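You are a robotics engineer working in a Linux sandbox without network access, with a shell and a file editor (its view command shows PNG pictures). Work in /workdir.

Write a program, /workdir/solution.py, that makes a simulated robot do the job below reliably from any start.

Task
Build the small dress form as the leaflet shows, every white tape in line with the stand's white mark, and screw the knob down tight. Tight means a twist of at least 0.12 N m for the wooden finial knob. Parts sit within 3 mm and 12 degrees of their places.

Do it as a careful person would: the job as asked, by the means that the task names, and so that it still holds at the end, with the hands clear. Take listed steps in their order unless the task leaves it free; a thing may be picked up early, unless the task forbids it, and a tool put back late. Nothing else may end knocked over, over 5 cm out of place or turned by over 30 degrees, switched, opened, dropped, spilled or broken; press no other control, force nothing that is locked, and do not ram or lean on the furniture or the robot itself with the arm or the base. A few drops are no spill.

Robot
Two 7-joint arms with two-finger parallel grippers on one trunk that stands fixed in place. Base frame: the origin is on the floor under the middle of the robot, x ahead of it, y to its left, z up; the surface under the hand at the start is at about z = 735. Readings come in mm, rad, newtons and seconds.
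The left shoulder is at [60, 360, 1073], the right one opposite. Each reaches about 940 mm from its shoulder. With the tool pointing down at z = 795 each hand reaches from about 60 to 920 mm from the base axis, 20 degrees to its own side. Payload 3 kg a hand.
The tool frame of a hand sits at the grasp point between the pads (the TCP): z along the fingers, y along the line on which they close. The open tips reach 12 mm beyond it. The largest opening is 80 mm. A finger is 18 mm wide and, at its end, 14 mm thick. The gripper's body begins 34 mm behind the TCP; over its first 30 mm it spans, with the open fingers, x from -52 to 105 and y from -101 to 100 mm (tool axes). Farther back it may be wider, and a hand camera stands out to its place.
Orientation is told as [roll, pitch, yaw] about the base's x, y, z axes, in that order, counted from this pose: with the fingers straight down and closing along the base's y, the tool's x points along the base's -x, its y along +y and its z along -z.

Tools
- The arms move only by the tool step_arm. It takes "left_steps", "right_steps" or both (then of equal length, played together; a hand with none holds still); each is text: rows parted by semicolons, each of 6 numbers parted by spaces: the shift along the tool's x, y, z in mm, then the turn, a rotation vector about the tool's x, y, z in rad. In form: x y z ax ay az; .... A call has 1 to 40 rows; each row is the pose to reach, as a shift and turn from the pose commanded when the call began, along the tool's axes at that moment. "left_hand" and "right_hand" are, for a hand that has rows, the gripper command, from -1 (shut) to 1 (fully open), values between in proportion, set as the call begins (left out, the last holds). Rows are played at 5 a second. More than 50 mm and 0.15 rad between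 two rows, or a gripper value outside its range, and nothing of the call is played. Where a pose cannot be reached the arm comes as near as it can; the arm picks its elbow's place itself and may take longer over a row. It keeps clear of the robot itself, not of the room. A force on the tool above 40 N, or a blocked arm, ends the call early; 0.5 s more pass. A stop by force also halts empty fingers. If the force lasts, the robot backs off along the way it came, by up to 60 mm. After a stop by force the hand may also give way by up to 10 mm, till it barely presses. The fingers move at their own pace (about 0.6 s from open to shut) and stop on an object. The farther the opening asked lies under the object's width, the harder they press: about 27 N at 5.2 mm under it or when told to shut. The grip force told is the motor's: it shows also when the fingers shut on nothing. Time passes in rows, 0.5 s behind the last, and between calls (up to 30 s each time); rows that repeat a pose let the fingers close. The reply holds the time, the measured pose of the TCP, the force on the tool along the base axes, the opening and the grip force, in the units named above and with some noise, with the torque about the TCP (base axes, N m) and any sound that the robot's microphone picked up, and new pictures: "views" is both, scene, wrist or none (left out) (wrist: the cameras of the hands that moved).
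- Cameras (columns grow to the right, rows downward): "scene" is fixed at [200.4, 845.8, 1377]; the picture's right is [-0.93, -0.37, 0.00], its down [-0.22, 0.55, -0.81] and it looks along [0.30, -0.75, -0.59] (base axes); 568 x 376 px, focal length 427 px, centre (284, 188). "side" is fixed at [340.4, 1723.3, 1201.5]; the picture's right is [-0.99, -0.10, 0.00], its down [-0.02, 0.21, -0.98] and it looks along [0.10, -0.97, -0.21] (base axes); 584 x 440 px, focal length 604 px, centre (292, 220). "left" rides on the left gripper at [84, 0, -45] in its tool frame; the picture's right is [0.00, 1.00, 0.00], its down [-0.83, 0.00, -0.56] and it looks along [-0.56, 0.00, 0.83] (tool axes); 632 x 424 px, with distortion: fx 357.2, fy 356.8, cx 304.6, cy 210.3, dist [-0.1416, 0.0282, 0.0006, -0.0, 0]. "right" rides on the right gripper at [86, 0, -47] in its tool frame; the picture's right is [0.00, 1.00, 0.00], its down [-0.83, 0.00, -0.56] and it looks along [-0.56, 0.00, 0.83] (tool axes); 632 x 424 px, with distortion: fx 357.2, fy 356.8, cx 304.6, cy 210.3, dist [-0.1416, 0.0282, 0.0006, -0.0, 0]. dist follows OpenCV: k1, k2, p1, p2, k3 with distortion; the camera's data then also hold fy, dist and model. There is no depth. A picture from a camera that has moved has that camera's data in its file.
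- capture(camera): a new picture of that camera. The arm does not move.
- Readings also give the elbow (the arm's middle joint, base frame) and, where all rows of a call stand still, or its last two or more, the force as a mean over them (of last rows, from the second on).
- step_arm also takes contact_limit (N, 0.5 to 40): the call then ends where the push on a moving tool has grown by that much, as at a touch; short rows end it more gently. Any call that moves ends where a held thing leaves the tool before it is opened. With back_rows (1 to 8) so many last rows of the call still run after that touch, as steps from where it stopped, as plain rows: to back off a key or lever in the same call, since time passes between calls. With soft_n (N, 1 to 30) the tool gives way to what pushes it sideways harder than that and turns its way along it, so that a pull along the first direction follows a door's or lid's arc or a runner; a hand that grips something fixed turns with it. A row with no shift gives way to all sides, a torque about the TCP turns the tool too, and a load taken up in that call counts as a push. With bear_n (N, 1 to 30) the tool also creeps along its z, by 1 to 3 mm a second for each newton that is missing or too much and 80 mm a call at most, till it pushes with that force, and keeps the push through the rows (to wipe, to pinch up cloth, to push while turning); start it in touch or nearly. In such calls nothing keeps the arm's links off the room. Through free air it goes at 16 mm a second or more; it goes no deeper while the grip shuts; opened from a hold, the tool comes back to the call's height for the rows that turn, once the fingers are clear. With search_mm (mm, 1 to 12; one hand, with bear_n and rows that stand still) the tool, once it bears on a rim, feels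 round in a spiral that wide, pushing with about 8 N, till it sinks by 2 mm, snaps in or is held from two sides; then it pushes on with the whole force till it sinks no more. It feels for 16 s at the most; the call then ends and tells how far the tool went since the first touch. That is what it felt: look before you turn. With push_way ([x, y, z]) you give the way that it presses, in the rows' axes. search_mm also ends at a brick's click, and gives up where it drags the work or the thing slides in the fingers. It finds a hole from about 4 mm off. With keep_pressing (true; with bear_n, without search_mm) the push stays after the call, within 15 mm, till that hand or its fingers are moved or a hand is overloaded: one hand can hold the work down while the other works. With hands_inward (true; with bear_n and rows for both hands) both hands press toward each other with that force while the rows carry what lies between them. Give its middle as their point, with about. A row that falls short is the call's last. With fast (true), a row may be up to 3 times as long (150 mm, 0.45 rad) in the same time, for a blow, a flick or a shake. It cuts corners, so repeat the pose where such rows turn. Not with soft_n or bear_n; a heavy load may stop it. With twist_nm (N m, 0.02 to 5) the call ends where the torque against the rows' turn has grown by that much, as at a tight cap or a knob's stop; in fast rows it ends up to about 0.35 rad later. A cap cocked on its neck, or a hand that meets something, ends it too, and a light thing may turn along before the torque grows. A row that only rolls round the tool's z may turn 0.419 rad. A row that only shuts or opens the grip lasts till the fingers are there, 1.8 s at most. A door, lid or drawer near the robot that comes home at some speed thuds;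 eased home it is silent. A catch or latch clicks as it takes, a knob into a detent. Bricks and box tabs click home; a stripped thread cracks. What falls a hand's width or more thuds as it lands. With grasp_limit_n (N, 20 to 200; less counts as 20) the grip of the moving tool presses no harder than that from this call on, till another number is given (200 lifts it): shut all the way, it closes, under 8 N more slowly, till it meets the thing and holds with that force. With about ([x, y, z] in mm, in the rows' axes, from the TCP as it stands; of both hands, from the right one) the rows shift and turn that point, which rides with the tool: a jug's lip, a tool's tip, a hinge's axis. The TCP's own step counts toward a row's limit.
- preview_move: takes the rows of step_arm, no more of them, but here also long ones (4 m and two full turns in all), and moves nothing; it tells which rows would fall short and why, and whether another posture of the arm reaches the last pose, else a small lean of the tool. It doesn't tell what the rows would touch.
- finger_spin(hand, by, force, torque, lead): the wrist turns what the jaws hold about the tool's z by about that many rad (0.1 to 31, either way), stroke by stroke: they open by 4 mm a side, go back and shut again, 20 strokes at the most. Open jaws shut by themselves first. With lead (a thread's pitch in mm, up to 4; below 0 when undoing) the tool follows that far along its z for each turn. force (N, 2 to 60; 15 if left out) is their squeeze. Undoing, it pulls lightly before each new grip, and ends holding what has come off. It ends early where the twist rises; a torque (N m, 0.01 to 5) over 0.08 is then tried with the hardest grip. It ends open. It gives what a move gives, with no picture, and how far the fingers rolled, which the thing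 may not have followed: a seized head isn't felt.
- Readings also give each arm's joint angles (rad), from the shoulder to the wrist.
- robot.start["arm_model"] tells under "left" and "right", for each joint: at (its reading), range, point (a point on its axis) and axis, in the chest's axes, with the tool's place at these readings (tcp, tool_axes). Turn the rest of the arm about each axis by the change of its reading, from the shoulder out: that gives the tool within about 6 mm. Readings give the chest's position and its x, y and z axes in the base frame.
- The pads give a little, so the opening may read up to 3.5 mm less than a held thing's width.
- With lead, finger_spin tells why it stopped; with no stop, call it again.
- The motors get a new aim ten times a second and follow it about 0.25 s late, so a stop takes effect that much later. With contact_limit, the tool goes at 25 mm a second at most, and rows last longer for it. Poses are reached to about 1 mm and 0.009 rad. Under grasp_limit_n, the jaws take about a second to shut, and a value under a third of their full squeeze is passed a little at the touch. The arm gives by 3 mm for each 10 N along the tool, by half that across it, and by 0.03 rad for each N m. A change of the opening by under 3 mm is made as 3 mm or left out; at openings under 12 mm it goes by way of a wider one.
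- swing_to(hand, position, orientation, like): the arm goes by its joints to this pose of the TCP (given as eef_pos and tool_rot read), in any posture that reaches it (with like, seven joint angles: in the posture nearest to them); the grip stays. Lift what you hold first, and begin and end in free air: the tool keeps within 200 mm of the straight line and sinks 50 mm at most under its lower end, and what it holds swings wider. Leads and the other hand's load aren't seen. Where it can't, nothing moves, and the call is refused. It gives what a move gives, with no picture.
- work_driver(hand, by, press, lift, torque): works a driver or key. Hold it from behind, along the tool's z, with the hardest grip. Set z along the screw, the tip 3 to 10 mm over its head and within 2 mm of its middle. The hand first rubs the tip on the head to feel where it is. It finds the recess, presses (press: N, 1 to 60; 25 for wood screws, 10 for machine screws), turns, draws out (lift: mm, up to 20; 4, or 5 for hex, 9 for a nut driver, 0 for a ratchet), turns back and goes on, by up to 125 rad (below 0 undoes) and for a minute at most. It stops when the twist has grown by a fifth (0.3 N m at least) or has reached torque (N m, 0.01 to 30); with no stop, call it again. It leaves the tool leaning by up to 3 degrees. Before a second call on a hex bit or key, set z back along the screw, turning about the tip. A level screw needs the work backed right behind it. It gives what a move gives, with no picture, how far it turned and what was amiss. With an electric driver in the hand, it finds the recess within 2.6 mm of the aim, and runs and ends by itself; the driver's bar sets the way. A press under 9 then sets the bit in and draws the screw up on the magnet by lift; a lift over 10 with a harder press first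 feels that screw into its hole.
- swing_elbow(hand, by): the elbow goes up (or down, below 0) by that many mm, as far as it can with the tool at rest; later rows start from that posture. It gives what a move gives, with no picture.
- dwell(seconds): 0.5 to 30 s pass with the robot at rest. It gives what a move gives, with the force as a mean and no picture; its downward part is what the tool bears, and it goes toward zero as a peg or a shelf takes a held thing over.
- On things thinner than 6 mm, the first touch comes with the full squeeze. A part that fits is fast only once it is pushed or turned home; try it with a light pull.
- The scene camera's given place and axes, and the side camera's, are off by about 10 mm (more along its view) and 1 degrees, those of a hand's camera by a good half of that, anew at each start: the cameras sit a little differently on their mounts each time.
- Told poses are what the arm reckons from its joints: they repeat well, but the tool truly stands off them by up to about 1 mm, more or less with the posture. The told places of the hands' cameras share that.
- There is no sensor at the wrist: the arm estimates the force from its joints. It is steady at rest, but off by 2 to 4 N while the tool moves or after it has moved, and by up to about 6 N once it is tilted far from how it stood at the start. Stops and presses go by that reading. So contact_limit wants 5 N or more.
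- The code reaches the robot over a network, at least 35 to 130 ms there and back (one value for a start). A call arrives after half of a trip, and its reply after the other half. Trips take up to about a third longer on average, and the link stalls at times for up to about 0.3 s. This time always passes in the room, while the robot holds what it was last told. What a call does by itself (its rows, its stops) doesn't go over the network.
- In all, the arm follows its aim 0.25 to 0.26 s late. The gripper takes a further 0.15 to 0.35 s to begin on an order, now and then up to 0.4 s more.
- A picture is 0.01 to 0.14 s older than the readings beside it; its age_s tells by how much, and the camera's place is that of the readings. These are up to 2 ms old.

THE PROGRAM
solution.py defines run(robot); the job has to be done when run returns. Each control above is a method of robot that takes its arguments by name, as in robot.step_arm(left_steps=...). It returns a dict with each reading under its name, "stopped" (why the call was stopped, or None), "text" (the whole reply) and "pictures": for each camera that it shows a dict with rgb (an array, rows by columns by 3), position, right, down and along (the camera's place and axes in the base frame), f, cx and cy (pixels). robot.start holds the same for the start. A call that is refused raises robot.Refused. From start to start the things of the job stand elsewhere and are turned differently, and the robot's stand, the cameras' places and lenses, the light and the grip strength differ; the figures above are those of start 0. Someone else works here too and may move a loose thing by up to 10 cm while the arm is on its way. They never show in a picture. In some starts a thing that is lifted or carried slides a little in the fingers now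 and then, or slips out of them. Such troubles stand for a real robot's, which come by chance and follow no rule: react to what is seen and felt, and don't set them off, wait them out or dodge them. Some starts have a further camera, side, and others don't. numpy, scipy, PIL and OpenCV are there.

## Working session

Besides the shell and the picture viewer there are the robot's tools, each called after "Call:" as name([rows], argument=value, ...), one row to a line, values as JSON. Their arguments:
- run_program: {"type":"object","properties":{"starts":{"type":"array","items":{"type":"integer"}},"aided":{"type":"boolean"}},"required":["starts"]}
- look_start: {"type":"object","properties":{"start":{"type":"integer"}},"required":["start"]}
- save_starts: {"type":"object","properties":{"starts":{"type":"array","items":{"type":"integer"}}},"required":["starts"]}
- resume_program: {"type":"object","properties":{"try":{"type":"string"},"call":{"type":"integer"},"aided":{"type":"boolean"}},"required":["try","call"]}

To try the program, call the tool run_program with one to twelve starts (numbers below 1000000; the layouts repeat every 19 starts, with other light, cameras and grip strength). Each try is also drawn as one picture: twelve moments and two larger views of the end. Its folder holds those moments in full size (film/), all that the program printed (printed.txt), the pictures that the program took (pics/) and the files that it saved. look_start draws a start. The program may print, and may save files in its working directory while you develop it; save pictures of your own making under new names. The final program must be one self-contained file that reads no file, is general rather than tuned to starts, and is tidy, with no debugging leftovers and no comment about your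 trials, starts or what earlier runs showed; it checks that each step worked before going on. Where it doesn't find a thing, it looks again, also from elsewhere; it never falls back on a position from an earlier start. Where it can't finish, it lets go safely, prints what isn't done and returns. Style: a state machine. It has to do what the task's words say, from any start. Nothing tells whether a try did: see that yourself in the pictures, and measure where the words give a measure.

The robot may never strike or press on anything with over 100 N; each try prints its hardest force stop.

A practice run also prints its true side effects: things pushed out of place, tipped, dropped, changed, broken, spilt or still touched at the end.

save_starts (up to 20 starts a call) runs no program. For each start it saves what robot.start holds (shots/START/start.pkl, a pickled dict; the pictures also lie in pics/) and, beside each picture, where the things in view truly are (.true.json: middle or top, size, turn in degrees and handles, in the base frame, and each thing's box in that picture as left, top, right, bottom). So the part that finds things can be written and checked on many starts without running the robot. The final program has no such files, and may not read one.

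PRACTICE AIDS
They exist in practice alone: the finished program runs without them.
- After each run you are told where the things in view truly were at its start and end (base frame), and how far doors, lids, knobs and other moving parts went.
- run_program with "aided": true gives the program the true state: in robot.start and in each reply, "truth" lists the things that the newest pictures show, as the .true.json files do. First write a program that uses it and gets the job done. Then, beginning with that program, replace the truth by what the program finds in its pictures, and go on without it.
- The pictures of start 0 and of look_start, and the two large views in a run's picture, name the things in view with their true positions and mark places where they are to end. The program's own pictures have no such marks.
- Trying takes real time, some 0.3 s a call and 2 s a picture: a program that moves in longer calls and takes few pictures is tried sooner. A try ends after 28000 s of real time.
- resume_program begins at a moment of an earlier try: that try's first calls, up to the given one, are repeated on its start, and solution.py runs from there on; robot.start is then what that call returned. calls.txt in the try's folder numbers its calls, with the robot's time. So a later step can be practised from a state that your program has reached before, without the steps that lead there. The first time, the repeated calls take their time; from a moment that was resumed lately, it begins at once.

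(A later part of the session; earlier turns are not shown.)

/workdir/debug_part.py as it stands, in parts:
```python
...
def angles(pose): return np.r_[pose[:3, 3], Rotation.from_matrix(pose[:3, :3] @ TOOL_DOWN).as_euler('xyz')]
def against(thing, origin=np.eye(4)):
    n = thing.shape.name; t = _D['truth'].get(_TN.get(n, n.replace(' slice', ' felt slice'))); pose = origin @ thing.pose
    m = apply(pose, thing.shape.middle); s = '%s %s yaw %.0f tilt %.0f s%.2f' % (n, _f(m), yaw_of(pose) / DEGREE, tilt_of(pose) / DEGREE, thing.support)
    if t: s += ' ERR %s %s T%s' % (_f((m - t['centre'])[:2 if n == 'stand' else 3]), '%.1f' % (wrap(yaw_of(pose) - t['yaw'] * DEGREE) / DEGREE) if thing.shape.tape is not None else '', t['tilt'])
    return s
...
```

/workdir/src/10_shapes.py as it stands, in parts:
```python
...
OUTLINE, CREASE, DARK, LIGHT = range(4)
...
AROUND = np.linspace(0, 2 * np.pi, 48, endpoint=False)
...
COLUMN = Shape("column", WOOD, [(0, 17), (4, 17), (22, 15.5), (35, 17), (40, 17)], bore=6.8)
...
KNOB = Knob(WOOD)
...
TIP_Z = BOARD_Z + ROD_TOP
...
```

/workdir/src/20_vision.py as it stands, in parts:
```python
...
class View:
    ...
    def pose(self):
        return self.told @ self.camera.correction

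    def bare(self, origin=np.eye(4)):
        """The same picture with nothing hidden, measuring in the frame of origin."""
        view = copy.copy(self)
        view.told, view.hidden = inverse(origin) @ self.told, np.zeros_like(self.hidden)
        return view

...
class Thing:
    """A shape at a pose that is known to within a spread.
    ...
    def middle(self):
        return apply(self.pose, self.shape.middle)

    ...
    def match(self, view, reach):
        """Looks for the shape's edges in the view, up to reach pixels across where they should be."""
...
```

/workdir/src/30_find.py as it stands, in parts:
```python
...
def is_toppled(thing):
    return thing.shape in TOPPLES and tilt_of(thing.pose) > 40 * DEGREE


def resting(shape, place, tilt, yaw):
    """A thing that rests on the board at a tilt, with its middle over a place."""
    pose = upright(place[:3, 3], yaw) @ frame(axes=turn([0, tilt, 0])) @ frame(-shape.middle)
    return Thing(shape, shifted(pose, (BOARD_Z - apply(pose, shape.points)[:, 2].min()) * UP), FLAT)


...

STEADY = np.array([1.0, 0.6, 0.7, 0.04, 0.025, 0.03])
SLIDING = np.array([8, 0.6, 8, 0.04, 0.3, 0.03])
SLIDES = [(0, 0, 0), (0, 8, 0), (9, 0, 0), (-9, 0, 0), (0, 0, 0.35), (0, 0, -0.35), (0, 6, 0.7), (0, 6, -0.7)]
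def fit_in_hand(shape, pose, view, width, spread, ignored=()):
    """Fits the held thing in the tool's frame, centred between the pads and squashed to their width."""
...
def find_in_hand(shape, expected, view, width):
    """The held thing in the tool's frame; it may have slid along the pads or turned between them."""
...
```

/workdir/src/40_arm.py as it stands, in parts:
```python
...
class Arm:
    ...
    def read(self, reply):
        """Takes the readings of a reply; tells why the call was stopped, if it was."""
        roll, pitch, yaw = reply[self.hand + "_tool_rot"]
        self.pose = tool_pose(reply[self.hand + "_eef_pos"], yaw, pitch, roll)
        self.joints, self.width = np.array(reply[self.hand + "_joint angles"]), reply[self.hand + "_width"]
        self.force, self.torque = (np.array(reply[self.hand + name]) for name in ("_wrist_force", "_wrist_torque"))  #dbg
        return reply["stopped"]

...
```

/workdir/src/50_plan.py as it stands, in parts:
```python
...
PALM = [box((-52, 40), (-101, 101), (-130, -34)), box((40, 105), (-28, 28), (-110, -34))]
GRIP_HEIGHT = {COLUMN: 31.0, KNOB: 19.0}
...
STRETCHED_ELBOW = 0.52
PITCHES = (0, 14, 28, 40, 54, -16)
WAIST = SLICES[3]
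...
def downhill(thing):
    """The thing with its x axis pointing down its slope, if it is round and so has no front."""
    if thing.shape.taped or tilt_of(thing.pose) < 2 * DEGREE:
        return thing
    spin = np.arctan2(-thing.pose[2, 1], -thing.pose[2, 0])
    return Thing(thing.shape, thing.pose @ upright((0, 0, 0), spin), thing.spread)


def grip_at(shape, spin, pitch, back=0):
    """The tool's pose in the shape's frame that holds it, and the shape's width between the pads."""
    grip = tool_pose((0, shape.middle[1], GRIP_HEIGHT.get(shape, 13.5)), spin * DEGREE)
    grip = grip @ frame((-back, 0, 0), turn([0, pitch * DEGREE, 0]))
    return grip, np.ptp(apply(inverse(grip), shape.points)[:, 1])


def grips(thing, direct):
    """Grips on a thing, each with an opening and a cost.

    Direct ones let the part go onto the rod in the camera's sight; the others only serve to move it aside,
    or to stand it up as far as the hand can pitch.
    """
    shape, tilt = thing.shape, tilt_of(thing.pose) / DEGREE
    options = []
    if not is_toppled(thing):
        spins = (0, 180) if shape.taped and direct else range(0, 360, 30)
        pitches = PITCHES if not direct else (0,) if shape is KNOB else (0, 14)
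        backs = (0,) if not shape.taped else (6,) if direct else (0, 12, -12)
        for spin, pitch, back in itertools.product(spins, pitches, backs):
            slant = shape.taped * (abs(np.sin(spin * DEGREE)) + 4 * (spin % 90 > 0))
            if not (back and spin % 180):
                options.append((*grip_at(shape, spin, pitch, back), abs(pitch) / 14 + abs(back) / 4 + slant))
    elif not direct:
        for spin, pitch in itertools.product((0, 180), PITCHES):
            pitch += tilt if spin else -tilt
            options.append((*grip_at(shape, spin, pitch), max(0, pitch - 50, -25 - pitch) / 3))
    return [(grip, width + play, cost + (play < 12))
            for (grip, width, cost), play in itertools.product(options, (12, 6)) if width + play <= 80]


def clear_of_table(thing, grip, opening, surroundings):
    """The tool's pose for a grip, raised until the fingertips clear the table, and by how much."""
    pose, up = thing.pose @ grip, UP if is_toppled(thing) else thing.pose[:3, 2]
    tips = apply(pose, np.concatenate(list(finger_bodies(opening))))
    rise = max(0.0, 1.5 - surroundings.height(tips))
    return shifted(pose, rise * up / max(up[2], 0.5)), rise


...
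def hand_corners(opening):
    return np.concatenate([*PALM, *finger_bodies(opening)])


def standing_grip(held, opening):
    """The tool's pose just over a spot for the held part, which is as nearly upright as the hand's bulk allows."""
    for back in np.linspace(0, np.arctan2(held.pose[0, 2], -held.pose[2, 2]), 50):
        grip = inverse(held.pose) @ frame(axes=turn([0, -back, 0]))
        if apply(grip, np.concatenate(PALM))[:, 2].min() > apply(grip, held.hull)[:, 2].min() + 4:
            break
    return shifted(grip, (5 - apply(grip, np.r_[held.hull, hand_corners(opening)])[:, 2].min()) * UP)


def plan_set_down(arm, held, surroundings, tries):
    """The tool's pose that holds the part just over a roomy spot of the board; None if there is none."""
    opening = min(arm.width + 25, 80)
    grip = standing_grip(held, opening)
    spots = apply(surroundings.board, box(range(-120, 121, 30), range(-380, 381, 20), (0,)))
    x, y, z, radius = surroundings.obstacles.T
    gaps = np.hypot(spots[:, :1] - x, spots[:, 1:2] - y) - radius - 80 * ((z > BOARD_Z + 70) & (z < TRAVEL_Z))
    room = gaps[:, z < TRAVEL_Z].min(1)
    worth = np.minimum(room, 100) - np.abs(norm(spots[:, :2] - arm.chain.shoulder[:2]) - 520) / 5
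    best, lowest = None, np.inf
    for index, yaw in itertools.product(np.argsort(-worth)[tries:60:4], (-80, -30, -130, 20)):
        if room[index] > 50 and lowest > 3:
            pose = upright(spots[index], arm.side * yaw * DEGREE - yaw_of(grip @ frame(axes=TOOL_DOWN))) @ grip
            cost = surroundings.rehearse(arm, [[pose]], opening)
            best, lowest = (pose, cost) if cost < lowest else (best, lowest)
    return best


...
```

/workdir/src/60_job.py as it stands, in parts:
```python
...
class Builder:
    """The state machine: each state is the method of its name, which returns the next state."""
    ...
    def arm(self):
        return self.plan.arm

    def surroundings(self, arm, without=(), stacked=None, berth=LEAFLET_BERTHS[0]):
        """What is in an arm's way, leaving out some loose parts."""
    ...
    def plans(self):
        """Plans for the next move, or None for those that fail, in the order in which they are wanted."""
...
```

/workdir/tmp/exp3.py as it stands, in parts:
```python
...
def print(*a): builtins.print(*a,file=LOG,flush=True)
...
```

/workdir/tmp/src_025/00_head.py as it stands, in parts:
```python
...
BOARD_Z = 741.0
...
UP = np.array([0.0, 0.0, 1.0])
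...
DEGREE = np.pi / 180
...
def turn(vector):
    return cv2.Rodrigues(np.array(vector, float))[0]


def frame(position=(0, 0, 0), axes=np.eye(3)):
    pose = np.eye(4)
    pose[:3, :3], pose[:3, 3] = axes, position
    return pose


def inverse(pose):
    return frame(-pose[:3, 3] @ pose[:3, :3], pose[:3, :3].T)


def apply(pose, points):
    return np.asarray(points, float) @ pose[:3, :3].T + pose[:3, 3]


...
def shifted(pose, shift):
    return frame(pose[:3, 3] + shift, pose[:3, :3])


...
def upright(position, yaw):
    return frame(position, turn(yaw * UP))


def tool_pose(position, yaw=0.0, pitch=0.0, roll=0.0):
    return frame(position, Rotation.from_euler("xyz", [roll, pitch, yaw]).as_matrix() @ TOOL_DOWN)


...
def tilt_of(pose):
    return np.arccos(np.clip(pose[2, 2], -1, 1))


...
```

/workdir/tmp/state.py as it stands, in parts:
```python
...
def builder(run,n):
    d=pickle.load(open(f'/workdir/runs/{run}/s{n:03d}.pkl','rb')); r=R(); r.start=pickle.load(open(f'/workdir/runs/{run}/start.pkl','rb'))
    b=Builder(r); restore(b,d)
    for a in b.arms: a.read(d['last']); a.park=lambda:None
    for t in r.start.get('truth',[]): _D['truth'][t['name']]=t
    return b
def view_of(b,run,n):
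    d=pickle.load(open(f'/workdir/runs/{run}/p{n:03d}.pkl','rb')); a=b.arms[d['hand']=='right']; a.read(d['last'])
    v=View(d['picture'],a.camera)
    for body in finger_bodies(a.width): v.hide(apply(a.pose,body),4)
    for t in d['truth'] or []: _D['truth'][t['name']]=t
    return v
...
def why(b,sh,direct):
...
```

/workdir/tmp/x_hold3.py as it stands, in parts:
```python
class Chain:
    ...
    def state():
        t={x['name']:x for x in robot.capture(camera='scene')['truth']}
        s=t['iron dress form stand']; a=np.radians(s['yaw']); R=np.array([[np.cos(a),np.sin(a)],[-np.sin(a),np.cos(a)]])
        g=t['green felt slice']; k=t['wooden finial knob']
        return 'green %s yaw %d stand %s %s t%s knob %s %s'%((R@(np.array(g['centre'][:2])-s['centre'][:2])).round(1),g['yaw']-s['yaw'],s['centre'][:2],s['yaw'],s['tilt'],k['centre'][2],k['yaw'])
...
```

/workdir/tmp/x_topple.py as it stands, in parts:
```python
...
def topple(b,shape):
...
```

```bash
cd /workdir/tmp; export OMP_NUM_THREADS=1 OPENBLAS_NUM_THREADS=1; time timeout 120 python t_h3.py yz2; time timeout 120 python t_h3.py yz1
```

```text
none  column     yz2  n 55 x 0.72 y 0.72 z 0.60  >2.2: 1 >3.2: 0 max 2.2 s 0.88 low 0
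none  knob       yz2  n 55 x 0.61 y 0.67 z 0.54  >2.2: 0 >3.2: 0 max 1.8 s 0.92 low 0
none  neck       yz2  n 55 x 0.82 y 0.68 z 0.53  >2.2: 2 >3.2: 0 max 2.8 s 0.83 low 0
none  neck cap   yz2  n 54 x 0.61 y 0.70 z 0.46  >2.2: 0 >3.2: 0 max 1.9 s 0.84 low 0
none  pink slice yz2  n 55 x 0.95 y 0.93 z 0.84  >2.2: 2 >3.2: 1 max 3.9 s 0.93 low 0
none  slice      yz2  n390 x 0.70 y 0.65 z 0.60  >2.2: 0 >3.2: 0 max 2.0 s 0.89 low 0
slide column     yz2  n 25 x 0.94 y 0.74 z 0.85  >2.2: 2 >3.2: 0 max 2.5 s 0.89 low 0
slide knob       yz2  n 25 x 1.01 y 0.57 z 0.88  >2.2: 2 >3.2: 0 max 2.5 s 0.91 low 0
slide neck       yz2  n 24 x 1.05 y 0.77 z 0.83  >2.2: 1 >3.2: 0 max 2.2 s 0.81 low 0
slide neck cap   yz2  n 25 x 0.89 y 0.73 z 0.55  >2.2: 0 >3.2: 0 max 2.1 s 0.86 low 0
slide pink slice yz2  n 28 x 1.19 y 0.83 z 0.79  >2.2: 1 >3.2: 1 max 3.8 s 0.91 low 0
slide slice      yz2  n199 x 0.81 y 0.63 z 0.73  >2.2: 3 >3.2: 0 max 2.7 s 0.89 low 0
small column     yz2  n 55 x 0.75 y 0.71 z 0.71  >2.2: 2 >3.2: 0 max 2.3 s 0.88 low 0
small knob       yz2  n 55 x 0.81 y 0.68 z 0.74  >2.2: 1 >3.2: 0 max 2.4 s 0.91 low 0
small neck       yz2  n 55 x 0.89 y 0.68 z 0.75  >2.2: 3 >3.2: 0 max 2.6 s 0.82 low 1
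small neck cap   yz2  n 54 x 0.69 y 0.70 z 0.57  >2.2: 1 >3.2: 0 max 2.3 s 0.84 low 0
small pink slice yz2  n 55 x 0.92 y 0.91 z 0.69  >2.2: 2 >3.2: 1 max 4.0 s 0.92 low 0
small slice      yz2  n390 x 0.77 y 0.65 z 0.65  >2.2: 2 >3.2: 0 max 2.6 s 0.89 low 0
none  column     yz1  n 55 x 0.72 y 0.71 z 0.56  >2.2: 1 >3.2: 0 max 2.2 s 0.88 low 0
none  knob       yz1  n 55 x 0.61 y 0.67 z 0.51  >2.2: 0 >3.2: 0 max 1.8 s 0.92 low 0
none  neck       yz1  n 55 x 0.83 y 0.66 z 0.54  >2.2: 1 >3.2: 0 max 2.9 s 0.83 low 0
none  neck cap   yz1  n 54 x 0.66 y 0.69 z 0.46  >2.2: 0 >3.2: 0 max 2.2 s 0.83 low 0
none  pink slice yz1  n 55 x 0.91 y 0.91 z 0.71  >2.2: 1 >3.2: 1 max 3.9 s 0.92 low 0
none  slice      yz1  n390 x 0.71 y 0.65 z 0.58  >2.2: 1 >3.2: 0 max 2.3 s 0.89 low 0
slide column     yz1  n 25 x 1.00 y 0.73 z 0.90  >2.2: 3 >3.2: 0 max 2.6 s 0.90 low 0
slide knob       yz1  n 25 x 1.04 y 0.56 z 0.83  >2.2: 2 >3.2: 0 max 2.3 s 0.92 low 0
slide neck       yz1  n 24 x 1.07 y 0.76 z 0.89  >2.2: 1 >3.2: 0 max 2.3 s 0.82 low 0
slide neck cap   yz1  n 25 x 0.74 y 0.73 z 0.69  >2.2: 0 >3.2: 0 max 2.0 s 0.86 low 0
slide pink slice yz1  n 28 x 1.22 y 0.83 z 0.94  >2.2: 1 >3.2: 1 max 4.0 s 0.91 low 0
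slide slice      yz1  n199 x 0.86 y 0.61 z 0.78  >2.2: 4 >3.2: 0 max 2.8 s 0.90 low 0
small column     yz1  n 55 x 0.76 y 0.70 z 0.66  >2.2: 1 >3.2: 0 max 2.3 s 0.87 low 0
small knob       yz1  n 55 x 0.74 y 0.68 z 0.70  >2.2: 0 >3.2: 0 max 2.0 s 0.91 low 0
small neck       yz1  n 55 x 0.85 y 0.68 z 0.78  >2.2: 3 >3.2: 0 max 2.5 s 0.81 low 2
small neck cap   yz1  n 54 x 0.72 y 0.70 z 0.59  >2.2: 1 >3.2: 0 max 2.4 s 0.83 low 0
small pink slice yz1  n 55 x 0.99 y 0.89 z 0.81  >2.2: 2 >3.2: 1 max 4.0 s 0.91 low 0
small slice      yz1  n390 x 0.80 y 0.64 z 0.68  >2.2: 3 >3.2: 0 max 2.8 s 0.88 low 0
real	0m42.737s
user	0m42.783s
sys	0m1.829s

real	0m44.185s
user	0m44.638s
sys	0m1.332s
```

```bash
cd /workdir; python - <<'E'
s=open('src/30_find.py').read()
s=s.replace("STEADY = np.array([1.0, 0.6, 0.7, 0.04, 0.025, 0.03])","STEADY = np.array([1.0, 1.3, 1.5, 0.04, 0.025, 0.03])").replace("SLIDING = np.array([8, 0.6, 8, 0.04, 0.3, 0.03])","SLIDING = np.array([5, 1.3, 8, 0.04, 0.3, 0.03])")
open('src/30_find.py','w').write(s)
E
cd tmp; rm held.pkl; cat > t_still.py <<'E'
import state
from state import *
import re
for run in sorted(os.listdir('/workdir/runs')):
    if not re.match(r'0(3[4-9]|4[0-9]|5[0-9])_',run) or not os.path.exists(f'/workdir/runs/{run}/start.pkl'): continue
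    L=[l for l in open(f'/workdir/runs/{run}/log.txt')]
    for i,l in enumerate(L):
        w=l.split()
        if len(w)==4 and w[3]=='ALIGN': al=int(w[0]); first=True; b=None
        elif len(w)>4 and w[3]=='held' and w[4] in('knob','neck') and (w[4]=='knob' or w[5]=='cap'):
            b=b or builder(run,al); v=view_of(b,run,int(w[0])); b.held=find_in_hand(b.held.shape,b.held.pose,v.bare(b.arm.pose),b.arm.width)
        elif len(w)>4 and w[3]=='still' and w[4] in('knob','neck') and (w[4]=='knob' or w[5]=='cap'):
            v=view_of(b,run,int(w[0])); a=b.arm
            t=fit_in_hand(b.held.shape,b.held.pose,v.bare(a.pose),a.width,STEADY,ignored=[DARK])
            print(run[4:],w[0],t.shape.name[-4:],'was',l.split('depth ')[1].split()[0],'now %.1f'%(TIP_Z-(a.pose@t.pose)[2,3]),'s %.2f/%.2f'%(t.support,b.held.support),L[i+1].split()[3])
E
export OMP_NUM_THREADS=1 OPENBLAS_NUM_THREADS=1; timeout 200 python t_still.py > o.txt; grep knob o.txt | sort -k7 -n | awk 'NR<=14 || NR%6==0'; grep cap o.txt | sort -k7 -n | head -6
cat > t_why3.py <<'E'
from state import *
b=builder('055_start143',570)
print(against(b.loose[KNOB]), b.stand.pose[:3,3], b.board[:3,3])
why(b,KNOB,False)
E
timeout 100 python t_why3.py
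```

```text
start143 363 knob was 1.36 now -1.4 s 0.82/0.86 ALIGN
start143 372 knob was 4.89 now 0.6 s 0.74/0.78 LET_GO
start146 298 knob was 3.84 now 3.4 s 0.90/0.88 LET_GO
start131 281 knob was 3.96 now 3.6 s 0.88/0.80 INSPECT
start106 285 knob was 3.75 now 3.7 s 0.87/0.93 INSPECT
start116 369 knob was 4.24 now 3.7 s 0.91/0.94 INSPECT
start141 330 knob was 3.95 now 3.7 s 0.88/0.80 LET_GO
start100 307 knob was 3.80 now 3.8 s 0.93/0.96 INSPECT
start102 348 knob was 3.00 now 3.8 s 0.92/0.93 INSPECT
start117 289 knob was 3.92 now 3.8 s 0.91/0.95 INSPECT
start135 340 knob was 4.02 now 3.8 s 0.85/0.81 LET_GO
start1001 304 knob was 4.15 now 3.9 s 0.92/0.92 INSPECT
start104 342 knob was 4.13 now 3.9 s 0.91/0.90 INSPECT
start120 295 knob was 3.90 now 3.9 s 0.94/0.96 INSPECT
start103 287 knob was 4.03 now 4.1 s 0.96/0.97 INSPECT
start119 358 knob was 4.03 now 4.3 s 0.99/0.97 INSPECT
start105 288 knob was 4.96 now 4.4 s 0.79/0.79 INSPECT
start128 324 knob was 4.30 now 4.6 s 0.89/0.95 INSPECT
start103 269  cap was 12.99 now 12.7 s 0.79/0.74 INSPECT
start136 261  cap was 12.86 now 12.7 s 0.84/0.81 LET_GO
start116 351  cap was 13.14 now 12.8 s 0.88/0.83 INSPECT
start1001 286  cap was 13.38 now 13.1 s 0.84/0.83 INSPECT
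start117 271  cap was 13.43 now 13.1 s 0.73/0.73 INSPECT
start146 280  cap was 13.24 now 13.1 s 0.79/0.80 LET_GO
knob [526.8 -240.5 755.3] yaw 91 tilt 69 s0.00 ERR [40.8 -208.5 -0.7]  T0 [ 578.01429128 -180.14058161  742.13403414] [ 575. -310.  741.]
left [ 0.  0. 91.] 39.0 room -32 rise 0
left [ 0.  0. 91.] 33.0 room -32 rise 0
left [ 0. 14. 91.] 39.0 room -47 rise 0
left [ 0. 14. 91.] 33.0 room -47 rise 0
left [ 0. 28. 91.] 39.0 room -50 rise 1
left [ 0. 28. 91.] 33.0 room -50 rise 1
left [-0. 40. 91.] 39.0 room -60 rise 1
left [-0. 40. 91.] 33.0 room -60 rise 1
left [ 0. 54. 91.] 39.0 room -51 rise 0
left [ 0. 54. 91.] 33.0 room -51 rise 0
left [  0. -16.  91.] 39.0 room -17 rise 0
left [  0. -16.  91.] 33.0 room -17 rise 0
left [  0.   0. -89.] 39.0 room -24 rise 0
left [  0.   0. -89.] 33.0 room -24 rise 0
left [  0.  14. -89.] 39.0 room -23 rise 0
left [  0.  14. -89.] 33.0 room -23 rise 0
left [ -0.  28. -89.] 39.0 room -20 rise 1
left [ -0.  28. -89.] 33.0 room -20 rise 1
left [ -0.  40. -89.] 39.0 room -12 rise 1
left [ -0.  40. -89.] 33.0 room -12 rise 1
left [  0.  54. -89.] 39.0 room -28 rise 0
left [  0.  54. -89.] 33.0 room -28 rise 0
left [  0. -16. -89.] 39.0 room -41 rise 0
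left [  0. -16. -89.] 33.0 room -41 rise 0
right [ 0.  0. 91.] 39.0 room -32 rise 0
right [ 0.  0. 91.] 33.0 room -32 rise 0
right [ 0. 14. 91.] 39.0 room -47 rise 0
right [ 0. 14. 91.] 33.0 room -47 rise 0
right [ 0. 28. 91.] 39.0 room -50 rise 1
right [ 0. 28. 91.] 33.0 room -50 rise 1
right [-0. 40. 91.] 39.0 room -60 rise 1
right [-0. 40. 91.] 33.0 room -60 rise 1
right [ 0. 54. 91.] 39.0 room -51 rise 0
right [ 0. 54. 91.] 33.0 room -51 rise 0
right [  0. -16.  91.] 39.0 room -17 rise 0
right [  0. -16.  91.] 33.0 room -17 rise 0
right [  0.   0. -89.] 39.0 room -24 rise 0
right [  0.   0. -89.] 33.0 room -24 rise 0
right [  0.  14. -89.] 39.0 room -23 rise 0
right [  0.  14. -89.] 33.0 room -23 rise 0
right [ -0.  28. -89.] 39.0 room -20 rise 1
right [ -0.  28. -89.] 33.0 room -20 rise 1
right [ -0.  40. -89.] 39.0 room -12 rise 1
right [ -0.  40. -89.] 33.0 room -12 rise 1
right [  0.  54. -89.] 39.0 room -28 rise 0
right [  0.  54. -89.] 33.0 room -28 rise 0
right [  0. -16. -89.] 39.0 room -41 rise 0
right [  0. -16. -89.] 33.0 room -41 rise 0
```

```bash
cd /workdir; cat src/00_head.py; python - <<'E'
s=open('src/50_plan.py').read()
old=s[s.index("def grip_at("):s.index("def clear_of_table(")]
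new='''def grip_at(shape, spin, pitch, back=0):
    """The tool's pose, in the shape's frame, that holds it."""
    grip = tool_pose((0, shape.middle[1], GRIP_HEIGHT.get(shape, 13.5)), spin * DEGREE)
    return grip @ frame((-back, 0, 0), turn([0, pitch * DEGREE, 0]))


def grips(thing, direct):
    """Grips on a thing, each with an opening and a cost.

    Direct ones let the part go onto the rod in the camera's sight; the others only serve to move it aside,
    or to stand it up as far as the hand can pitch. A fallen knob, being a ball, can be fetched from any side.
    """
    shape, tilt = thing.shape, tilt_of(thing.pose) / DEGREE
    options = []
    if not is_toppled(thing):
        spins = (0, 180) if shape.taped and direct else range(0, 360, 30)
        pitches = PITCHES if not direct else (0,) if shape is KNOB else (0, 14)
        backs = (0,) if not shape.taped else (6,) if direct else (0, 12, -12)
        for spin, pitch, back in itertools.product(spins, pitches, backs):
            slant = shape.taped * (abs(np.sin(spin * DEGREE)) + 4 * (spin % 90 > 0))
            if not (back and spin % 180):
                options.append((grip_at(shape, spin, pitch, back), abs(pitch) / 14 + abs(back) / 4 + slant))
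    elif not direct:
        for spin, pitch in itertools.product((0, 180), PITCHES):
            pitch += tilt if spin else -tilt
            options.append((grip_at(shape, spin, pitch), max(0, pitch - 50, -25 - pitch) / 3))
        for yaw, pitch in itertools.product(AROUND[::3], PITCHES) if shape is KNOB else ():
            options.append((inverse(thing.pose) @ tool_pose(thing.middle, yaw, pitch * DEGREE), 40 + abs(pitch) / 14))
    for (grip, cost), play in itertools.product(options, (12, 6)):
        opening = np.ptp(apply(inverse(grip), shape.points)[:, 1]) + play
        if opening <= 80:
            yield grip, opening, cost + (play < 12)


'''
s=s.replace(old,new)
old=s[s.index("def standing_grip("):s.index("def plan_set_down(")]
new='''def standing_grip(held, opening):
    """The tool's pose just over a spot for the held part, which is as nearly upright as the hand's bulk allows."""
    standing = inverse(held.pose)
    to_down = Rotation.align_vectors(-UP, standing[:3, 2])[0].as_rotvec()
    for share in np.linspace(0, 1, 50):
        grip = frame(axes=turn(share * to_down)) @ standing
        if apply(grip, np.concatenate(PALM))[:, 2].min() > apply(grip, held.hull)[:, 2].min() + 4:
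            break
    return shifted(grip, (5 - apply(grip, np.r_[held.hull, hand_corners(opening)])[:, 2].min()) * UP)


'''
s=s.replace(old,new)
open('src/50_plan.py','w').write(s)
E
grep -n "grip_at" src/*; cd tmp; cat > t_why4.py <<'E'
import state,time
from state import *
b=builder('055_start143',570)
t0=time.time(); p=next(filter(None,b.plans()),None); print(p and (p.arm.hand,state.angles(b.loose[KNOB].pose@p.grip).round(2),p.opening),time.time()-t0)
rng=np.random.default_rng(0)
for r in (72,85,100,120):
  out=[]
  for k in range(8):
    a=k*np.pi/4; place=upright([*(b.stand.pose[:2,3]+r*np.array([np.cos(a),np.sin(a)])),BOARD_Z],0)
    b.loose={KNOB:downhill(resting(KNOB,place,69*DEGREE,rng.uniform(0,6.28)))}
    t0=time.time(); p=next(filter(None,b.plans()),None)
    if p:
        held=Thing(KNOB,inverse(p.grip)); b.plan=p; p.arm.width=27
        q=plan_set_down(p.arm,held,b.surroundings(p.arm,[KNOB]),0)
        out.append('%s p%.0f -> %s'%(p.arm.hand[0],state.angles(b.loose[KNOB].pose@p.grip)[4]/DEGREE,q is not None and 'tilt%.0f r%.0f p%.0f'%(tilt_of(q@held.pose)/DEGREE,*state.angles(q)[3:5]/DEGREE)))
    else: out.append('NONE')
  print(r,out,flush=True)
E
export OMP_NUM_THREADS=1 OPENBLAS_NUM_THREADS=1; timeout 300 python t_why4.py
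```

```text
"""Builds the small dress form: threads the parts on the stand's rod and screws the knob down.

Lengths are in mm, angles in rad, poses are 4 x 4 matrices in the robot's base frame.
"""
import copy
import itertools
from collections import Counter, namedtuple
from enum import Enum, auto

import cv2
import numpy as np
from scipy.spatial.transform import Rotation

TABLE_Z = 735.0
BOARD_Z = 741.0
BOARD_SIZE = np.array([360.0, 880.0])
UP = np.array([0.0, 0.0, 1.0])
TOOL_DOWN = np.diag([-1.0, 1.0, -1.0])
DEGREE = np.pi / 180


# ---------------------------------------------------------------- geometry

def turn(vector):
    return cv2.Rodrigues(np.array(vector, float))[0]


def frame(position=(0, 0, 0), axes=np.eye(3)):
    pose = np.eye(4)
    pose[:3, :3], pose[:3, 3] = axes, position
    return pose


def inverse(pose):
    return frame(-pose[:3, 3] @ pose[:3, :3], pose[:3, :3].T)


def apply(pose, points):
    return np.asarray(points, float) @ pose[:3, :3].T + pose[:3, 3]


def turn_vector(axes):
    return cv2.Rodrigues(np.ascontiguousarray(axes))[0].ravel()


def offset(pose, origin):
    """Shift and turn that lead from origin to pose, along the base's axes."""
    return np.r_[pose[:3, 3] - origin[:3, 3], turn_vector(pose[:3, :3] @ origin[:3, :3].T)]


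def nudged(pose, step):
    """The pose after a shift and a turn about its own origin, along the base's axes."""
    return frame(pose[:3, 3] + step[:3], turn(step[3:6]) @ pose[:3, :3])


def shifted(pose, shift):
    return frame(pose[:3, 3] + shift, pose[:3, :3])


def at_height(pose, z):
    return shifted(pose, (z - pose[2, 3]) * UP)


def upright(position, yaw):
    return frame(position, turn(yaw * UP))


def tool_pose(position, yaw=0.0, pitch=0.0, roll=0.0):
    return frame(position, Rotation.from_euler("xyz", [roll, pitch, yaw]).as_matrix() @ TOOL_DOWN)


def yaw_of(pose):
    return np.arctan2(pose[1, 0] - pose[0, 1], pose[0, 0] + pose[1, 1])


def tilt_of(pose):
    return np.arccos(np.clip(pose[2, 2], -1, 1))


def wrap(angle):
    return (angle + np.pi) % (2 * np.pi) - np.pi


def norm(vectors):
    return np.linalg.norm(vectors, axis=-1)


def box(*spans):
    """The corners of a box with these spans along x, y and z."""
    return np.array(list(itertools.product(*spans)), float)


def apart(pose, other):
    """Distance of two poses as seen from above."""
    return norm(pose[:2, 3] - other[:2, 3])


src/50_plan.py:68:def grip_at(shape, spin, pitch, back=0):
src/50_plan.py:89:                options.append((grip_at(shape, spin, pitch, back), abs(pitch) / 14 + abs(back) / 4 + slant))
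src/50_plan.py:93:            options.append((grip_at(shape, spin, pitch), max(0, pitch - 50, -25 - pitch) / 3))
None 0.5674877166748047
72 ['NONE', 'NONE', 'NONE', 'NONE', 'NONE', 'NONE', 'NONE', 'NONE']
85 ['NONE', 'l p-16 -> tilt46 r24 p-3', 'l p-16 -> tilt62 r9 p-21', 'NONE', 'NONE', 'r p-16 -> tilt55 r-19 p-15', 'r p0 -> tilt21 r0 p48', 'NONE']
100 ['r p40 -> tilt4 r0 p-25', 'l p-16 -> tilt55 r-19 p-16', 'l p-16 -> tilt5 r0 p48', 'l p-16 -> tilt5 r0 p48', 'r p-16 -> tilt61 r0 p-24', 'r p0 -> tilt44 r0 p-25', 'r p40 -> tilt4 r0 p-25', 'NONE']
120 ['r p28 -> tilt51 r-22 p5', 'l p-16 -> tilt41 r-23 p5', 'l p0 -> tilt44 r25 p-1', 'l p14 -> tilt36 r0 p47', 'l p40 -> tilt4 r-0 p-25', 'r p-16 -> tilt5 r-0 p48', 'r p40 -> tilt4 r0 p-25', 'r p40 -> tilt65 r0 p44']
```

```bash
cd /workdir; sed -i 's/^PITCHES = (0, 14, 28, 40, 54, -16)/PITCHES = (0, 14, 28, 40, 54, -16, -23)/' src/50_plan.py; cd tmp; export OMP_NUM_THREADS=1 OPENBLAS_NUM_THREADS=1; timeout 300 python t_why4.py; timeout 100 python t_why3.py | awk '$0 !~ /room -[0-9][0-9]/' | tail -40
```

```text
None 1.109334945678711
72 ['NONE', 'NONE', 'l p-23 -> tilt41 r24 p2', 'NONE', 'NONE', 'NONE', 'NONE', 'NONE']
85 ['NONE', 'l p-16 -> tilt46 r24 p-3', 'l p-16 -> tilt62 r9 p-21', 'l p-23 -> tilt61 r17 p-18', 'l p-23 -> tilt60 r-18 p-16', 'r p-16 -> tilt55 r-19 p-15', 'r p0 -> tilt21 r0 p48', 'NONE']
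100 ['r p40 -> tilt4 r0 p-25', 'l p-16 -> tilt55 r-19 p-16', 'l p-23 -> tilt0 r0 p46', 'l p-23 -> tilt0 r0 p46', 'r p-16 -> tilt61 r0 p-24', 'r p0 -> tilt44 r0 p-25', 'r p40 -> tilt4 r0 p-25', 'NONE']
120 ['r p28 -> tilt51 r-22 p5', 'l p-16 -> tilt41 r-23 p5', 'l p0 -> tilt44 r25 p-1', 'l p14 -> tilt36 r0 p47', 'l p40 -> tilt4 r-0 p-25', 'r p-23 -> tilt0 r0 p46', 'r p-23 -> tilt0 r0 p46', 'r p40 -> tilt65 r0 p44']
knob [526.8 -240.5 755.3] yaw 91 tilt 69 s0.00 ERR [40.8 -208.5 -0.7]  T0 [ 578.01429128 -180.14058161  742.13403414] [ 575. -310.  741.]
left [ -0. -23.  22.] 46.0 room -9 rise 2
left [ -0. -23.  22.] 40.0 room -9 rise 2
left [ -0. -16.  45.] 45.0 room -2 rise 1
left [ -0. -16.  45.] 39.0 room -2 rise 1
left [ -0. -23.  45.] 45.0 hand 50 link 125 slack j7 0.32 miss 0.2 at [ 527. -240. 1090.]
left [ -0. -23.  45.] 39.0 hand 50 link 125 slack j7 0.32 miss 0.2 at [ 527. -240. 1090.]
left [  0. -16.  67.] 41.0 room -1 rise 1
left [  0. -16.  67.] 35.0 room -1 rise 1
left [ -0. -23.  67.] 41.0 hand 50 link 5 slack j4 0.00 miss 497.7 at [-311.  191. 1198.]
left [ -0. -23.  67.] 35.0 hand 50 link 5 slack j4 0.00 miss 497.7 at [-311.  191. 1198.]
left [ -0. -23.  90.] 39.0 room -9 rise 2
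left [ -0. -23.  90.] 33.0 room -9 rise 2
left [  0.  40. 180.] 46.0 room -9 rise 2
left [  0.  40. 180.] 40.0 room -7 rise 2
left [   0.   40. -158.] 46.0 room -7 rise 2
left [   0.   40. -158.] 40.0 room -7 rise 2
right [ -0. -23.  22.] 46.0 room -9 rise 2
right [ -0. -23.  22.] 40.0 room -9 rise 2
right [ -0. -16.  45.] 45.0 room -2 rise 1
right [ -0. -16.  45.] 39.0 room -2 rise 1
right [ -0. -23.  45.] 45.0 hand 2 link -19 slack j6 0.72 miss 0.0 at [ 527. -241.  757.]
right [ -0. -23.  45.] 39.0 hand 2 link -19 slack j6 0.72 miss 0.0 at [ 527. -241.  757.]
right [  0. -16.  67.] 41.0 room -1 rise 1
right [  0. -16.  67.] 35.0 room -1 rise 1
right [ -0. -23.  67.] 41.0 hand 3 link -9 slack j4 0.68 miss 0.0 at [ 527. -241.  757.]
right [ -0. -23.  67.] 35.0 hand 3 link -9 slack j4 0.68 miss 0.0 at [ 527. -241.  757.]
right [ -0. -23.  90.] 39.0 room -9 rise 2
right [ -0. -23.  90.] 33.0 room -9 rise 2
right [  0.  40. 180.] 46.0 room -9 rise 2
right [  0.  40. 180.] 40.0 room -7 rise 2
right [   0.   40. -158.] 46.0 room -7 rise 2
right [   0.   40. -158.] 40.0 room -7 rise 2
```

```bash
cd /workdir; cat tmp/x_topple.py; cat build.py; for d in runs/0[345]*; do if [ -f $d/log.txt ] && grep -aq "topple" $d/log.txt; then echo $d $(grep -a "plan .* knob False" $d/log.txt | cut -c1-90 | head -3); fi; done 2>/dev/null | head -20
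```

```text
import random
def topple(b,shape):
    b.plan=b.plan_for(shape,True)
    if not b.plan: return
    state=State.APPROACH
    while state is not State.ALIGN: snapshot(b,state); state=getattr(b,state.name.lower())()
    arm=b.arm; spot=plan_set_down(arm,b.held,b.surroundings(arm),random.randrange(12)); around=b.surroundings(arm)
    for k in range(40):
        pose=tool_pose([*spot[:2,3],BOARD_Z+80],random.uniform(-3.1,3.1),random.uniform(55,76)*DEGREE)
        if around.rehearse(arm,[[pose]],60)<np.inf: break
    else: pose=shifted(spot,60*UP)
    arm.travel(pose); arm.set_fingers(60,rows=8); b.held=None; arm.park()
    b.loose[shape]=Thing(PINK,upright([*spot[:2,3],BOARD_Z],0))
def run(robot):
    pickle.dump({k: v for k, v in robot.start.items() if k != 'pictures'}, open('start.pkl', 'wb'))
    b=_D['b']=Builder(_Spy(robot)); random.seed(int(robot.start['left_eef_pos'][0]*10))
    left=[3]; approach=b.approach
    def hook():
        if b.plan.direct and b.plan.shape is COLUMN:
            print('|',[(n[:6],_D['truth'][n]['tilt']) for n in ('turned column','wooden finial knob')],dict((k.name,v) for k,v in b.tries.items()))
            if not left[0]: return State.DONE
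            left[0]-=1; b.approach=approach; b.tries.clear()
            try:
                for shape in (KNOB,COLUMN): topple(b,shape)
            finally: b.approach=hook
            return State.RECOVER
        return approach()
    b.approach=hook; b.run()
import glob,sys,re
code=''.join(open(f).read() for f in sorted(glob.glob('/workdir/src/*.py')))
if 'final' in sys.argv: code=''.join(l for l in code.splitlines(True) if not l.rstrip().endswith('#dbg'))
else: code+=open('/workdir/debug_part.py').read()
for extra in sys.argv[1:]:
    if extra.endswith('.pkl'):
        import pickle,os; d=pickle.load(open(extra,'rb')); k=re.search(r'start(\d+)',extra)[1]; d['start']=pickle.load(open(sorted(glob.glob(f'/workdir/runs/*_start{k}/start.pkl'))[-1],'rb')); d['start'].pop('pictures',0)
        if os.environ.get('STATE'): d['state']=os.environ['STATE']
        code+='\nRESUME=pickle.loads(%r)\n'%pickle.dumps(d)
    if extra.endswith('.py'): code+='\n'+open(extra).read()
open('/workdir/solution.py','w').write(code); compile(code,'solution.py','exec'); print(len(code.splitlines()),'lines')
runs/036_start112 118 255 246 plan right knob False 38.80 [558.3 -247.0 755.9 -0.0 40.0 90.4] 175 371 358 plan right knob False 38.80 [525.5 -207.1 756.6 -0.0 40.0 46.1] 248 525 494 plan right knob False 38.80 [589.5 -169.2 756.6 0.0 -16.0 85.6]
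runs/036_start113 113 238 237 plan right knob False 32.80 [502.6 -325.1 757.3 -0.0 0.0 44.6] 139 311 309 plan right knob False 32.80 [502.6 -325.1 756.8 -0.0 -0.0 43.8] 165 372 363 plan right knob False 32.80 [502.8 -324.8 757.1 0.0 0.0 44.2]
runs/036_start114 182 379 374 plan left knob False 38.80 [454.8 -221.0 754.6 0.0 -16.0 -45.8] 217 453 445 plan left knob False 38.80 [597.6 164.3 753.2 0.0 0.0 -29.2] 252 528 516 plan right knob False 38.80 [467.7 -171.1 754.4 0.0 -16.0 -140.6]
runs/037_start116 82 183 255 plan right knob False 38.80 [517.8 -149.6 760.0 0.0 0.0 90.0]
runs/039_start113 154 338 355 plan right knob False 38.80 [522.6 -351.1 752.0 0.0 -0.0 -169.5] 190 417 419 plan right knob False 38.80 [470.9 -438.4 760.5 0.0 0.0 -95.9] 244 534 515 plan right knob False 38.80 [470.2 -439.5 760.4 -0.0 28.0 93.0]
runs/039_start114 157 331 349 plan right knob False 38.80 [457.1 -218.1 757.6 0.0 40.0 86.0] 227 467 448 plan right knob False 38.80 [457.3 -319.7 757.1 0.0 -16.0 102.1]
runs/039_start123 193 438 438 plan right knob False 38.80 [499.5 -289.0 756.7 0.0 -16.0 86.1] 290 636 625 plan right knob False 38.80 [632.3 -273.8 750.6 0.0 -16.0 -74.0] 374 828 792 plan right knob False 38.80 [546.0 -242.8 755.8 0.0 -16.0 70.9]
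runs/039_start124 105 244 261 plan right knob False 38.80 [665.3 -428.0 758.0 -0.0 40.0 75.8] 169 366 368 plan right knob False 38.80 [562.1 -518.6 757.7 0.0 40.0 55.8]
runs/040_start113 122 276 236 plan right knob False 38.80 [548.1 -218.8 756.6 0.0 -16.0 79.0] 202 447 378 plan right knob False 38.80 [554.3 -276.1 754.4 0.0 -16.0 -168.6] 285 630 534 plan right knob False 38.80 [632.0 -164.2 753.5 0.0 -0.0 -159.0]
runs/040_start125 94 200 178 plan right knob False 38.80 [576.2 -303.7 754.4 0.0 -16.0 73.4] 192 414 348 plan right knob False 38.80 [732.1 -282.8 756.5 0.0 -16.0 -46.6] 221 476 398 plan right knob False 38.80 [731.9 -283.2 756.5 0.0 40.0 135.2]
runs/055_start143
```

```bash
cd /workdir; python - <<'E'
s=open('tmp/x_topple.py').read()
s=s.replace("for shape in (KNOB,COLUMN): topple(b,shape)","topple(b,KNOB); force[0]=2-left[0]")
s=s.replace("left=[3]; approach","left=[2]; approach")
s=s.replace("def run(robot):","""force=[None]; _grips=grips
def grips(thing,direct):
    every=list(_grips(thing,direct))
    if force[0] is None or direct or not is_toppled(thing): return every
    low=lambda g: abs(angles(thing.pose@g)[4]/DEGREE+23)<2
    if force[0]==1: return [(g,o,c+30*(not low(g))+20*abs((thing.pose@g)[:3,1]@thing.pose[:3,2]-.7)) for g,o,c in every if c>=40]
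    return [(g,o,c+30*(not low(g))) for g,o,c in every if c<40]
_grasp=Builder.grasp
def _g(self):
    if is_toppled(self.loose[self.plan.shape]): force[0]=None
    return _grasp(self)
Builder.grasp=_g
def run(robot):""")
open('tmp/x_topple2.py','w').write(s)
E
python build.py tmp/x_topple2.py
```

```text
1993 lines
```

Call:
run_program(starts=[150,151,152], aided=true)

```text
start 150: the program ran to its end; ended at 468 s after 209 calls; force stops 0; side effects: none; picture: runs/056_start150/film.png
truly, at the start (base frame, mm): iron dress form stand middle [401.0, 207.0, 869.0], turned -178.0 degrees; turned column middle [494.0, 334.0, 761.0], turned 80.0 degrees; purple felt slice middle [531.0, -348.0, 751.0], turned -141.0 degrees; blue felt slice middle [663.0, 352.0, 751.0], turned 168.0 degrees; teal felt slice middle [372.0, -170.0, 751.0], turned -123.0 degrees; green felt slice middle [682.0, 169.0, 751.0], turned -108.0 degrees; yellow felt slice middle [393.0, -314.0, 751.0], turned -167.0 degrees; orange felt slice middle [533.0, 77.0, 751.0], turned 14.0 degrees; red felt slice middle [409.0, 366.0, 751.0], turned 155.0 degrees; pink felt slice middle [702.0, -372.0, 752.0], turned 18.0 degrees; cream felt neck middle [416.0, -3.0, 749.0], turned -91.0 degrees; brass neck cap middle [347.0, -20.0, 746.0], turned -58.0 degrees; wooden finial knob middle [381.0, -78.0, 756.0], turned -88.0 degrees; dress form project board middle [529.0, -31.0, 738.0], turned -90.0 degrees; dress form leaflet middle [868.0, 94.0, 868.0], turned -98.0 degrees
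truly, at the end (base frame, mm): iron dress form stand middle [401.0, 207.0, 869.0], turned -178.0 degrees; turned column middle [494.0, 334.0, 761.0], turned 80.0 degrees; purple felt slice middle [531.0, -348.0, 751.0], turned -141.0 degrees; blue felt slice middle [663.0, 352.0, 751.0], turned 168.0 degrees; teal felt slice middle [372.0, -170.0, 751.0], turned -123.0 degrees; green felt slice middle [587.0, 228.0, 751.0], turned -172.0 degrees; yellow felt slice middle [393.0, -314.0, 751.0], turned -167.0 degrees; orange felt slice middle [533.0, 77.0, 751.0], turned 14.0 degrees; red felt slice middle [409.0, 366.0, 751.0], turned 155.0 degrees; pink felt slice middle [702.0, -372.0, 752.0], turned 18.0 degrees; cream felt neck middle [416.0, -3.0, 749.0], turned -91.0 degrees; brass neck cap middle [346.0, -20.0, 746.0], turned -58.0 degrees; wooden finial knob middle [530.0, -125.0, 756.0], turned -23.0 degrees
green slice: it was set aside to be taken anew
| [('turned', 0), ('wooden', 0)] {'green slice': 1}
knob: it could only be set down aslant
knob: it was set aside to be taken anew
| [('turned', 0), ('wooden', 0)] {'knob': 2}
knob: it was set aside to be taken anew
| [('turned', 0), ('wooden', 0)] {'knob': 1}

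start 151: the program ran to its end; ended at 441 s after 201 calls; force stops 0; side effects: none; picture: runs/056_start151/film.png
truly, at the start (base frame, mm): iron dress form stand middle [570.0, -60.0, 869.0], turned -90.0 degrees; turned column middle [478.0, 37.0, 761.0], turned 21.0 degrees; purple felt slice middle [436.0, -291.0, 751.0], turned -173.0 degrees; blue felt slice middle [505.0, 332.0, 751.0], turned -79.0 degrees; teal felt slice middle [452.0, -72.0, 751.0], turned 146.0 degrees; green felt slice middle [657.0, 277.0, 751.0], turned -10.0 degrees; yellow felt slice middle [476.0, -519.0, 749.0], turned 119.0 degrees; orange felt slice middle [551.0, 204.0, 751.0], turned -59.0 degrees; red felt slice middle [370.0, 261.0, 751.0], turned 51.0 degrees; pink felt slice middle [628.0, -375.0, 752.0], turned -157.0 degrees; cream felt neck middle [581.0, -506.0, 747.0], turned -23.0 degrees; brass neck cap middle [550.0, 28.0, 746.0], turned -76.0 degrees; wooden finial knob middle [369.0, -50.0, 756.0], turned 71.0 degrees; dress form project board middle [525.0, -60.0, 738.0], turned -90.0 degrees
truly, at the end (base frame, mm): iron dress form stand middle [570.0, -60.0, 869.0], turned -90.0 degrees; turned column middle [478.0, 37.0, 761.0], turned 21.0 degrees; purple felt slice middle [436.0, -291.0, 751.0], turned -173.0 degrees; blue felt slice middle [505.0, 332.0, 751.0], turned -79.0 degrees; teal felt slice middle [452.0, -72.0, 751.0], turned 146.0 degrees; green felt slice middle [657.0, 277.0, 751.0], turned -10.0 degrees; yellow felt slice middle [476.0, -519.0, 749.0], turned 119.0 degrees; orange felt slice middle [551.0, 204.0, 751.0], turned -59.0 degrees; red felt slice middle [370.0, 261.0, 751.0], turned 51.0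 degrees; pink felt slice middle [628.0, -375.0, 752.0], turned -157.0 degrees; cream felt neck middle [581.0, -506.0, 747.0], turned -23.0 degrees; brass neck cap middle [436.0, 138.0, 746.0], turned -96.0 degrees; wooden finial knob middle [570.0, -60.0, 1008.0], turned 159.0 degrees
neck cap: it was set aside to be taken anew
| [('turned', 0), ('wooden', 0)] {'neck cap': 1}
knob: it could only be set down aslant
| [('turned', 0), ('wooden', 0)] {'knob': 1}
Traceback (most recent call last):
  File "solution.py", line 1374, in run
    state = getattr(self, state.name.lower())()
  File "solution.py", line 1989, in hook
    topple(b,KNOB); force[0]=2-left[0]
    ~~~~~~^^^^^^^^
  File "solution.py", line 1965, in topple
    arm.travel(pose); arm.set_fingers(60,rows=8); b.held=None; arm.park()
    ~~~~~~~~~~^^^^^^
  File "solution.py", line 1058, in travel
    reply = self.robot.swing_to(hand=self.hand, position=above[:3, 3].tolist(),
  File "solution.py", line 1913, in call
    reply = getattr(self.robot, name)(**kw); _D['n'] += 1; self.take(reply)
Refused: it found no way there; nothing moved

column: it found no way there; nothing moved
column: it doesn't show in its place
| [('turned', 0), ('wooden', 0)] {'column': 2}

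start 152: the program ran to its end; ended at 787 s after 367 calls; force stops 0; side effects: none; picture: runs/056_start152/film.png
truly, at the start (base frame, mm): iron dress form stand middle [506.0, 8.0, 869.0], turned 112.0 degrees; turned column middle [304.0, 66.0, 761.0], turned 7.0 degrees; purple felt slice middle [539.0, -356.0, 751.0], turned 49.0 degrees; blue felt slice middle [514.0, 455.0, 751.0], turned 132.0 degrees; teal felt slice middle [352.0, -81.0, 751.0], turned -143.0 degrees; green felt slice middle [566.0, 321.0, 751.0], turned 99.0 degrees; yellow felt slice middle [349.0, -325.0, 751.0], turned 66.0 degrees; orange felt slice middle [487.0, 231.0, 751.0], turned 9.0 degrees; red felt slice middle [361.0, 323.0, 751.0], turned -137.0 degrees; pink felt slice middle [626.0, -179.0, 752.0], turned -137.0 degrees; cream felt neck middle [504.0, 118.0, 749.0], turned -4.0 degrees; brass neck cap middle [487.0, 162.0, 746.0], turned -101.0 degrees; wooden finial knob middle [449.0, -110.0, 756.0], turned -5.0 degrees; dress form project board middle [482.0, 45.0, 738.0], turned -89.0 degrees
truly, at the end (base frame, mm): iron dress form stand middle [506.0, 8.0, 869.0], turned 112.0 degrees; turned column middle [304.0, 66.0, 761.0], turned 7.0 degrees; purple felt slice middle [539.0, -356.0, 751.0], turned 49.0 degrees; blue felt slice middle [514.0, 455.0, 751.0], turned 132.0 degrees; teal felt slice middle [352.0, -81.0, 751.0], turned -143.0 degrees; green felt slice middle [566.0, 321.0, 751.0], turned 99.0 degrees; yellow felt slice middle [349.0, -325.0, 751.0], turned 66.0 degrees; orange felt slice middle [487.0, 231.0, 751.0], turned 9.0 degrees; red felt slice middle [361.0, 323.0, 751.0], turned -137.0 degrees; pink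 felt slice middle [626.0, -179.0, 752.0], turned -137.0 degrees; cream felt neck middle [504.0, 118.0, 749.0], turned -4.0 degrees; brass neck cap middle [487.0, 162.0, 746.0], turned -101.0 degrees; wooden finial knob middle [399.0, -198.0, 756.0], turned 83.0 degrees
| [('turned', 0), ('wooden', 0)] {}
knob: it isn't where it was
knob: it could only be set down aslant
knob: it could only be set down aslant
knob: it was set aside to be taken anew
| [('turned', 0), ('wooden', 0)] {'knob': 4}
knob: it could only be set down aslant
knob: it could only be set down aslant
knob: it could only be set down aslant
| [('turned', 0), ('wooden', 0)] {'knob': 3}
```

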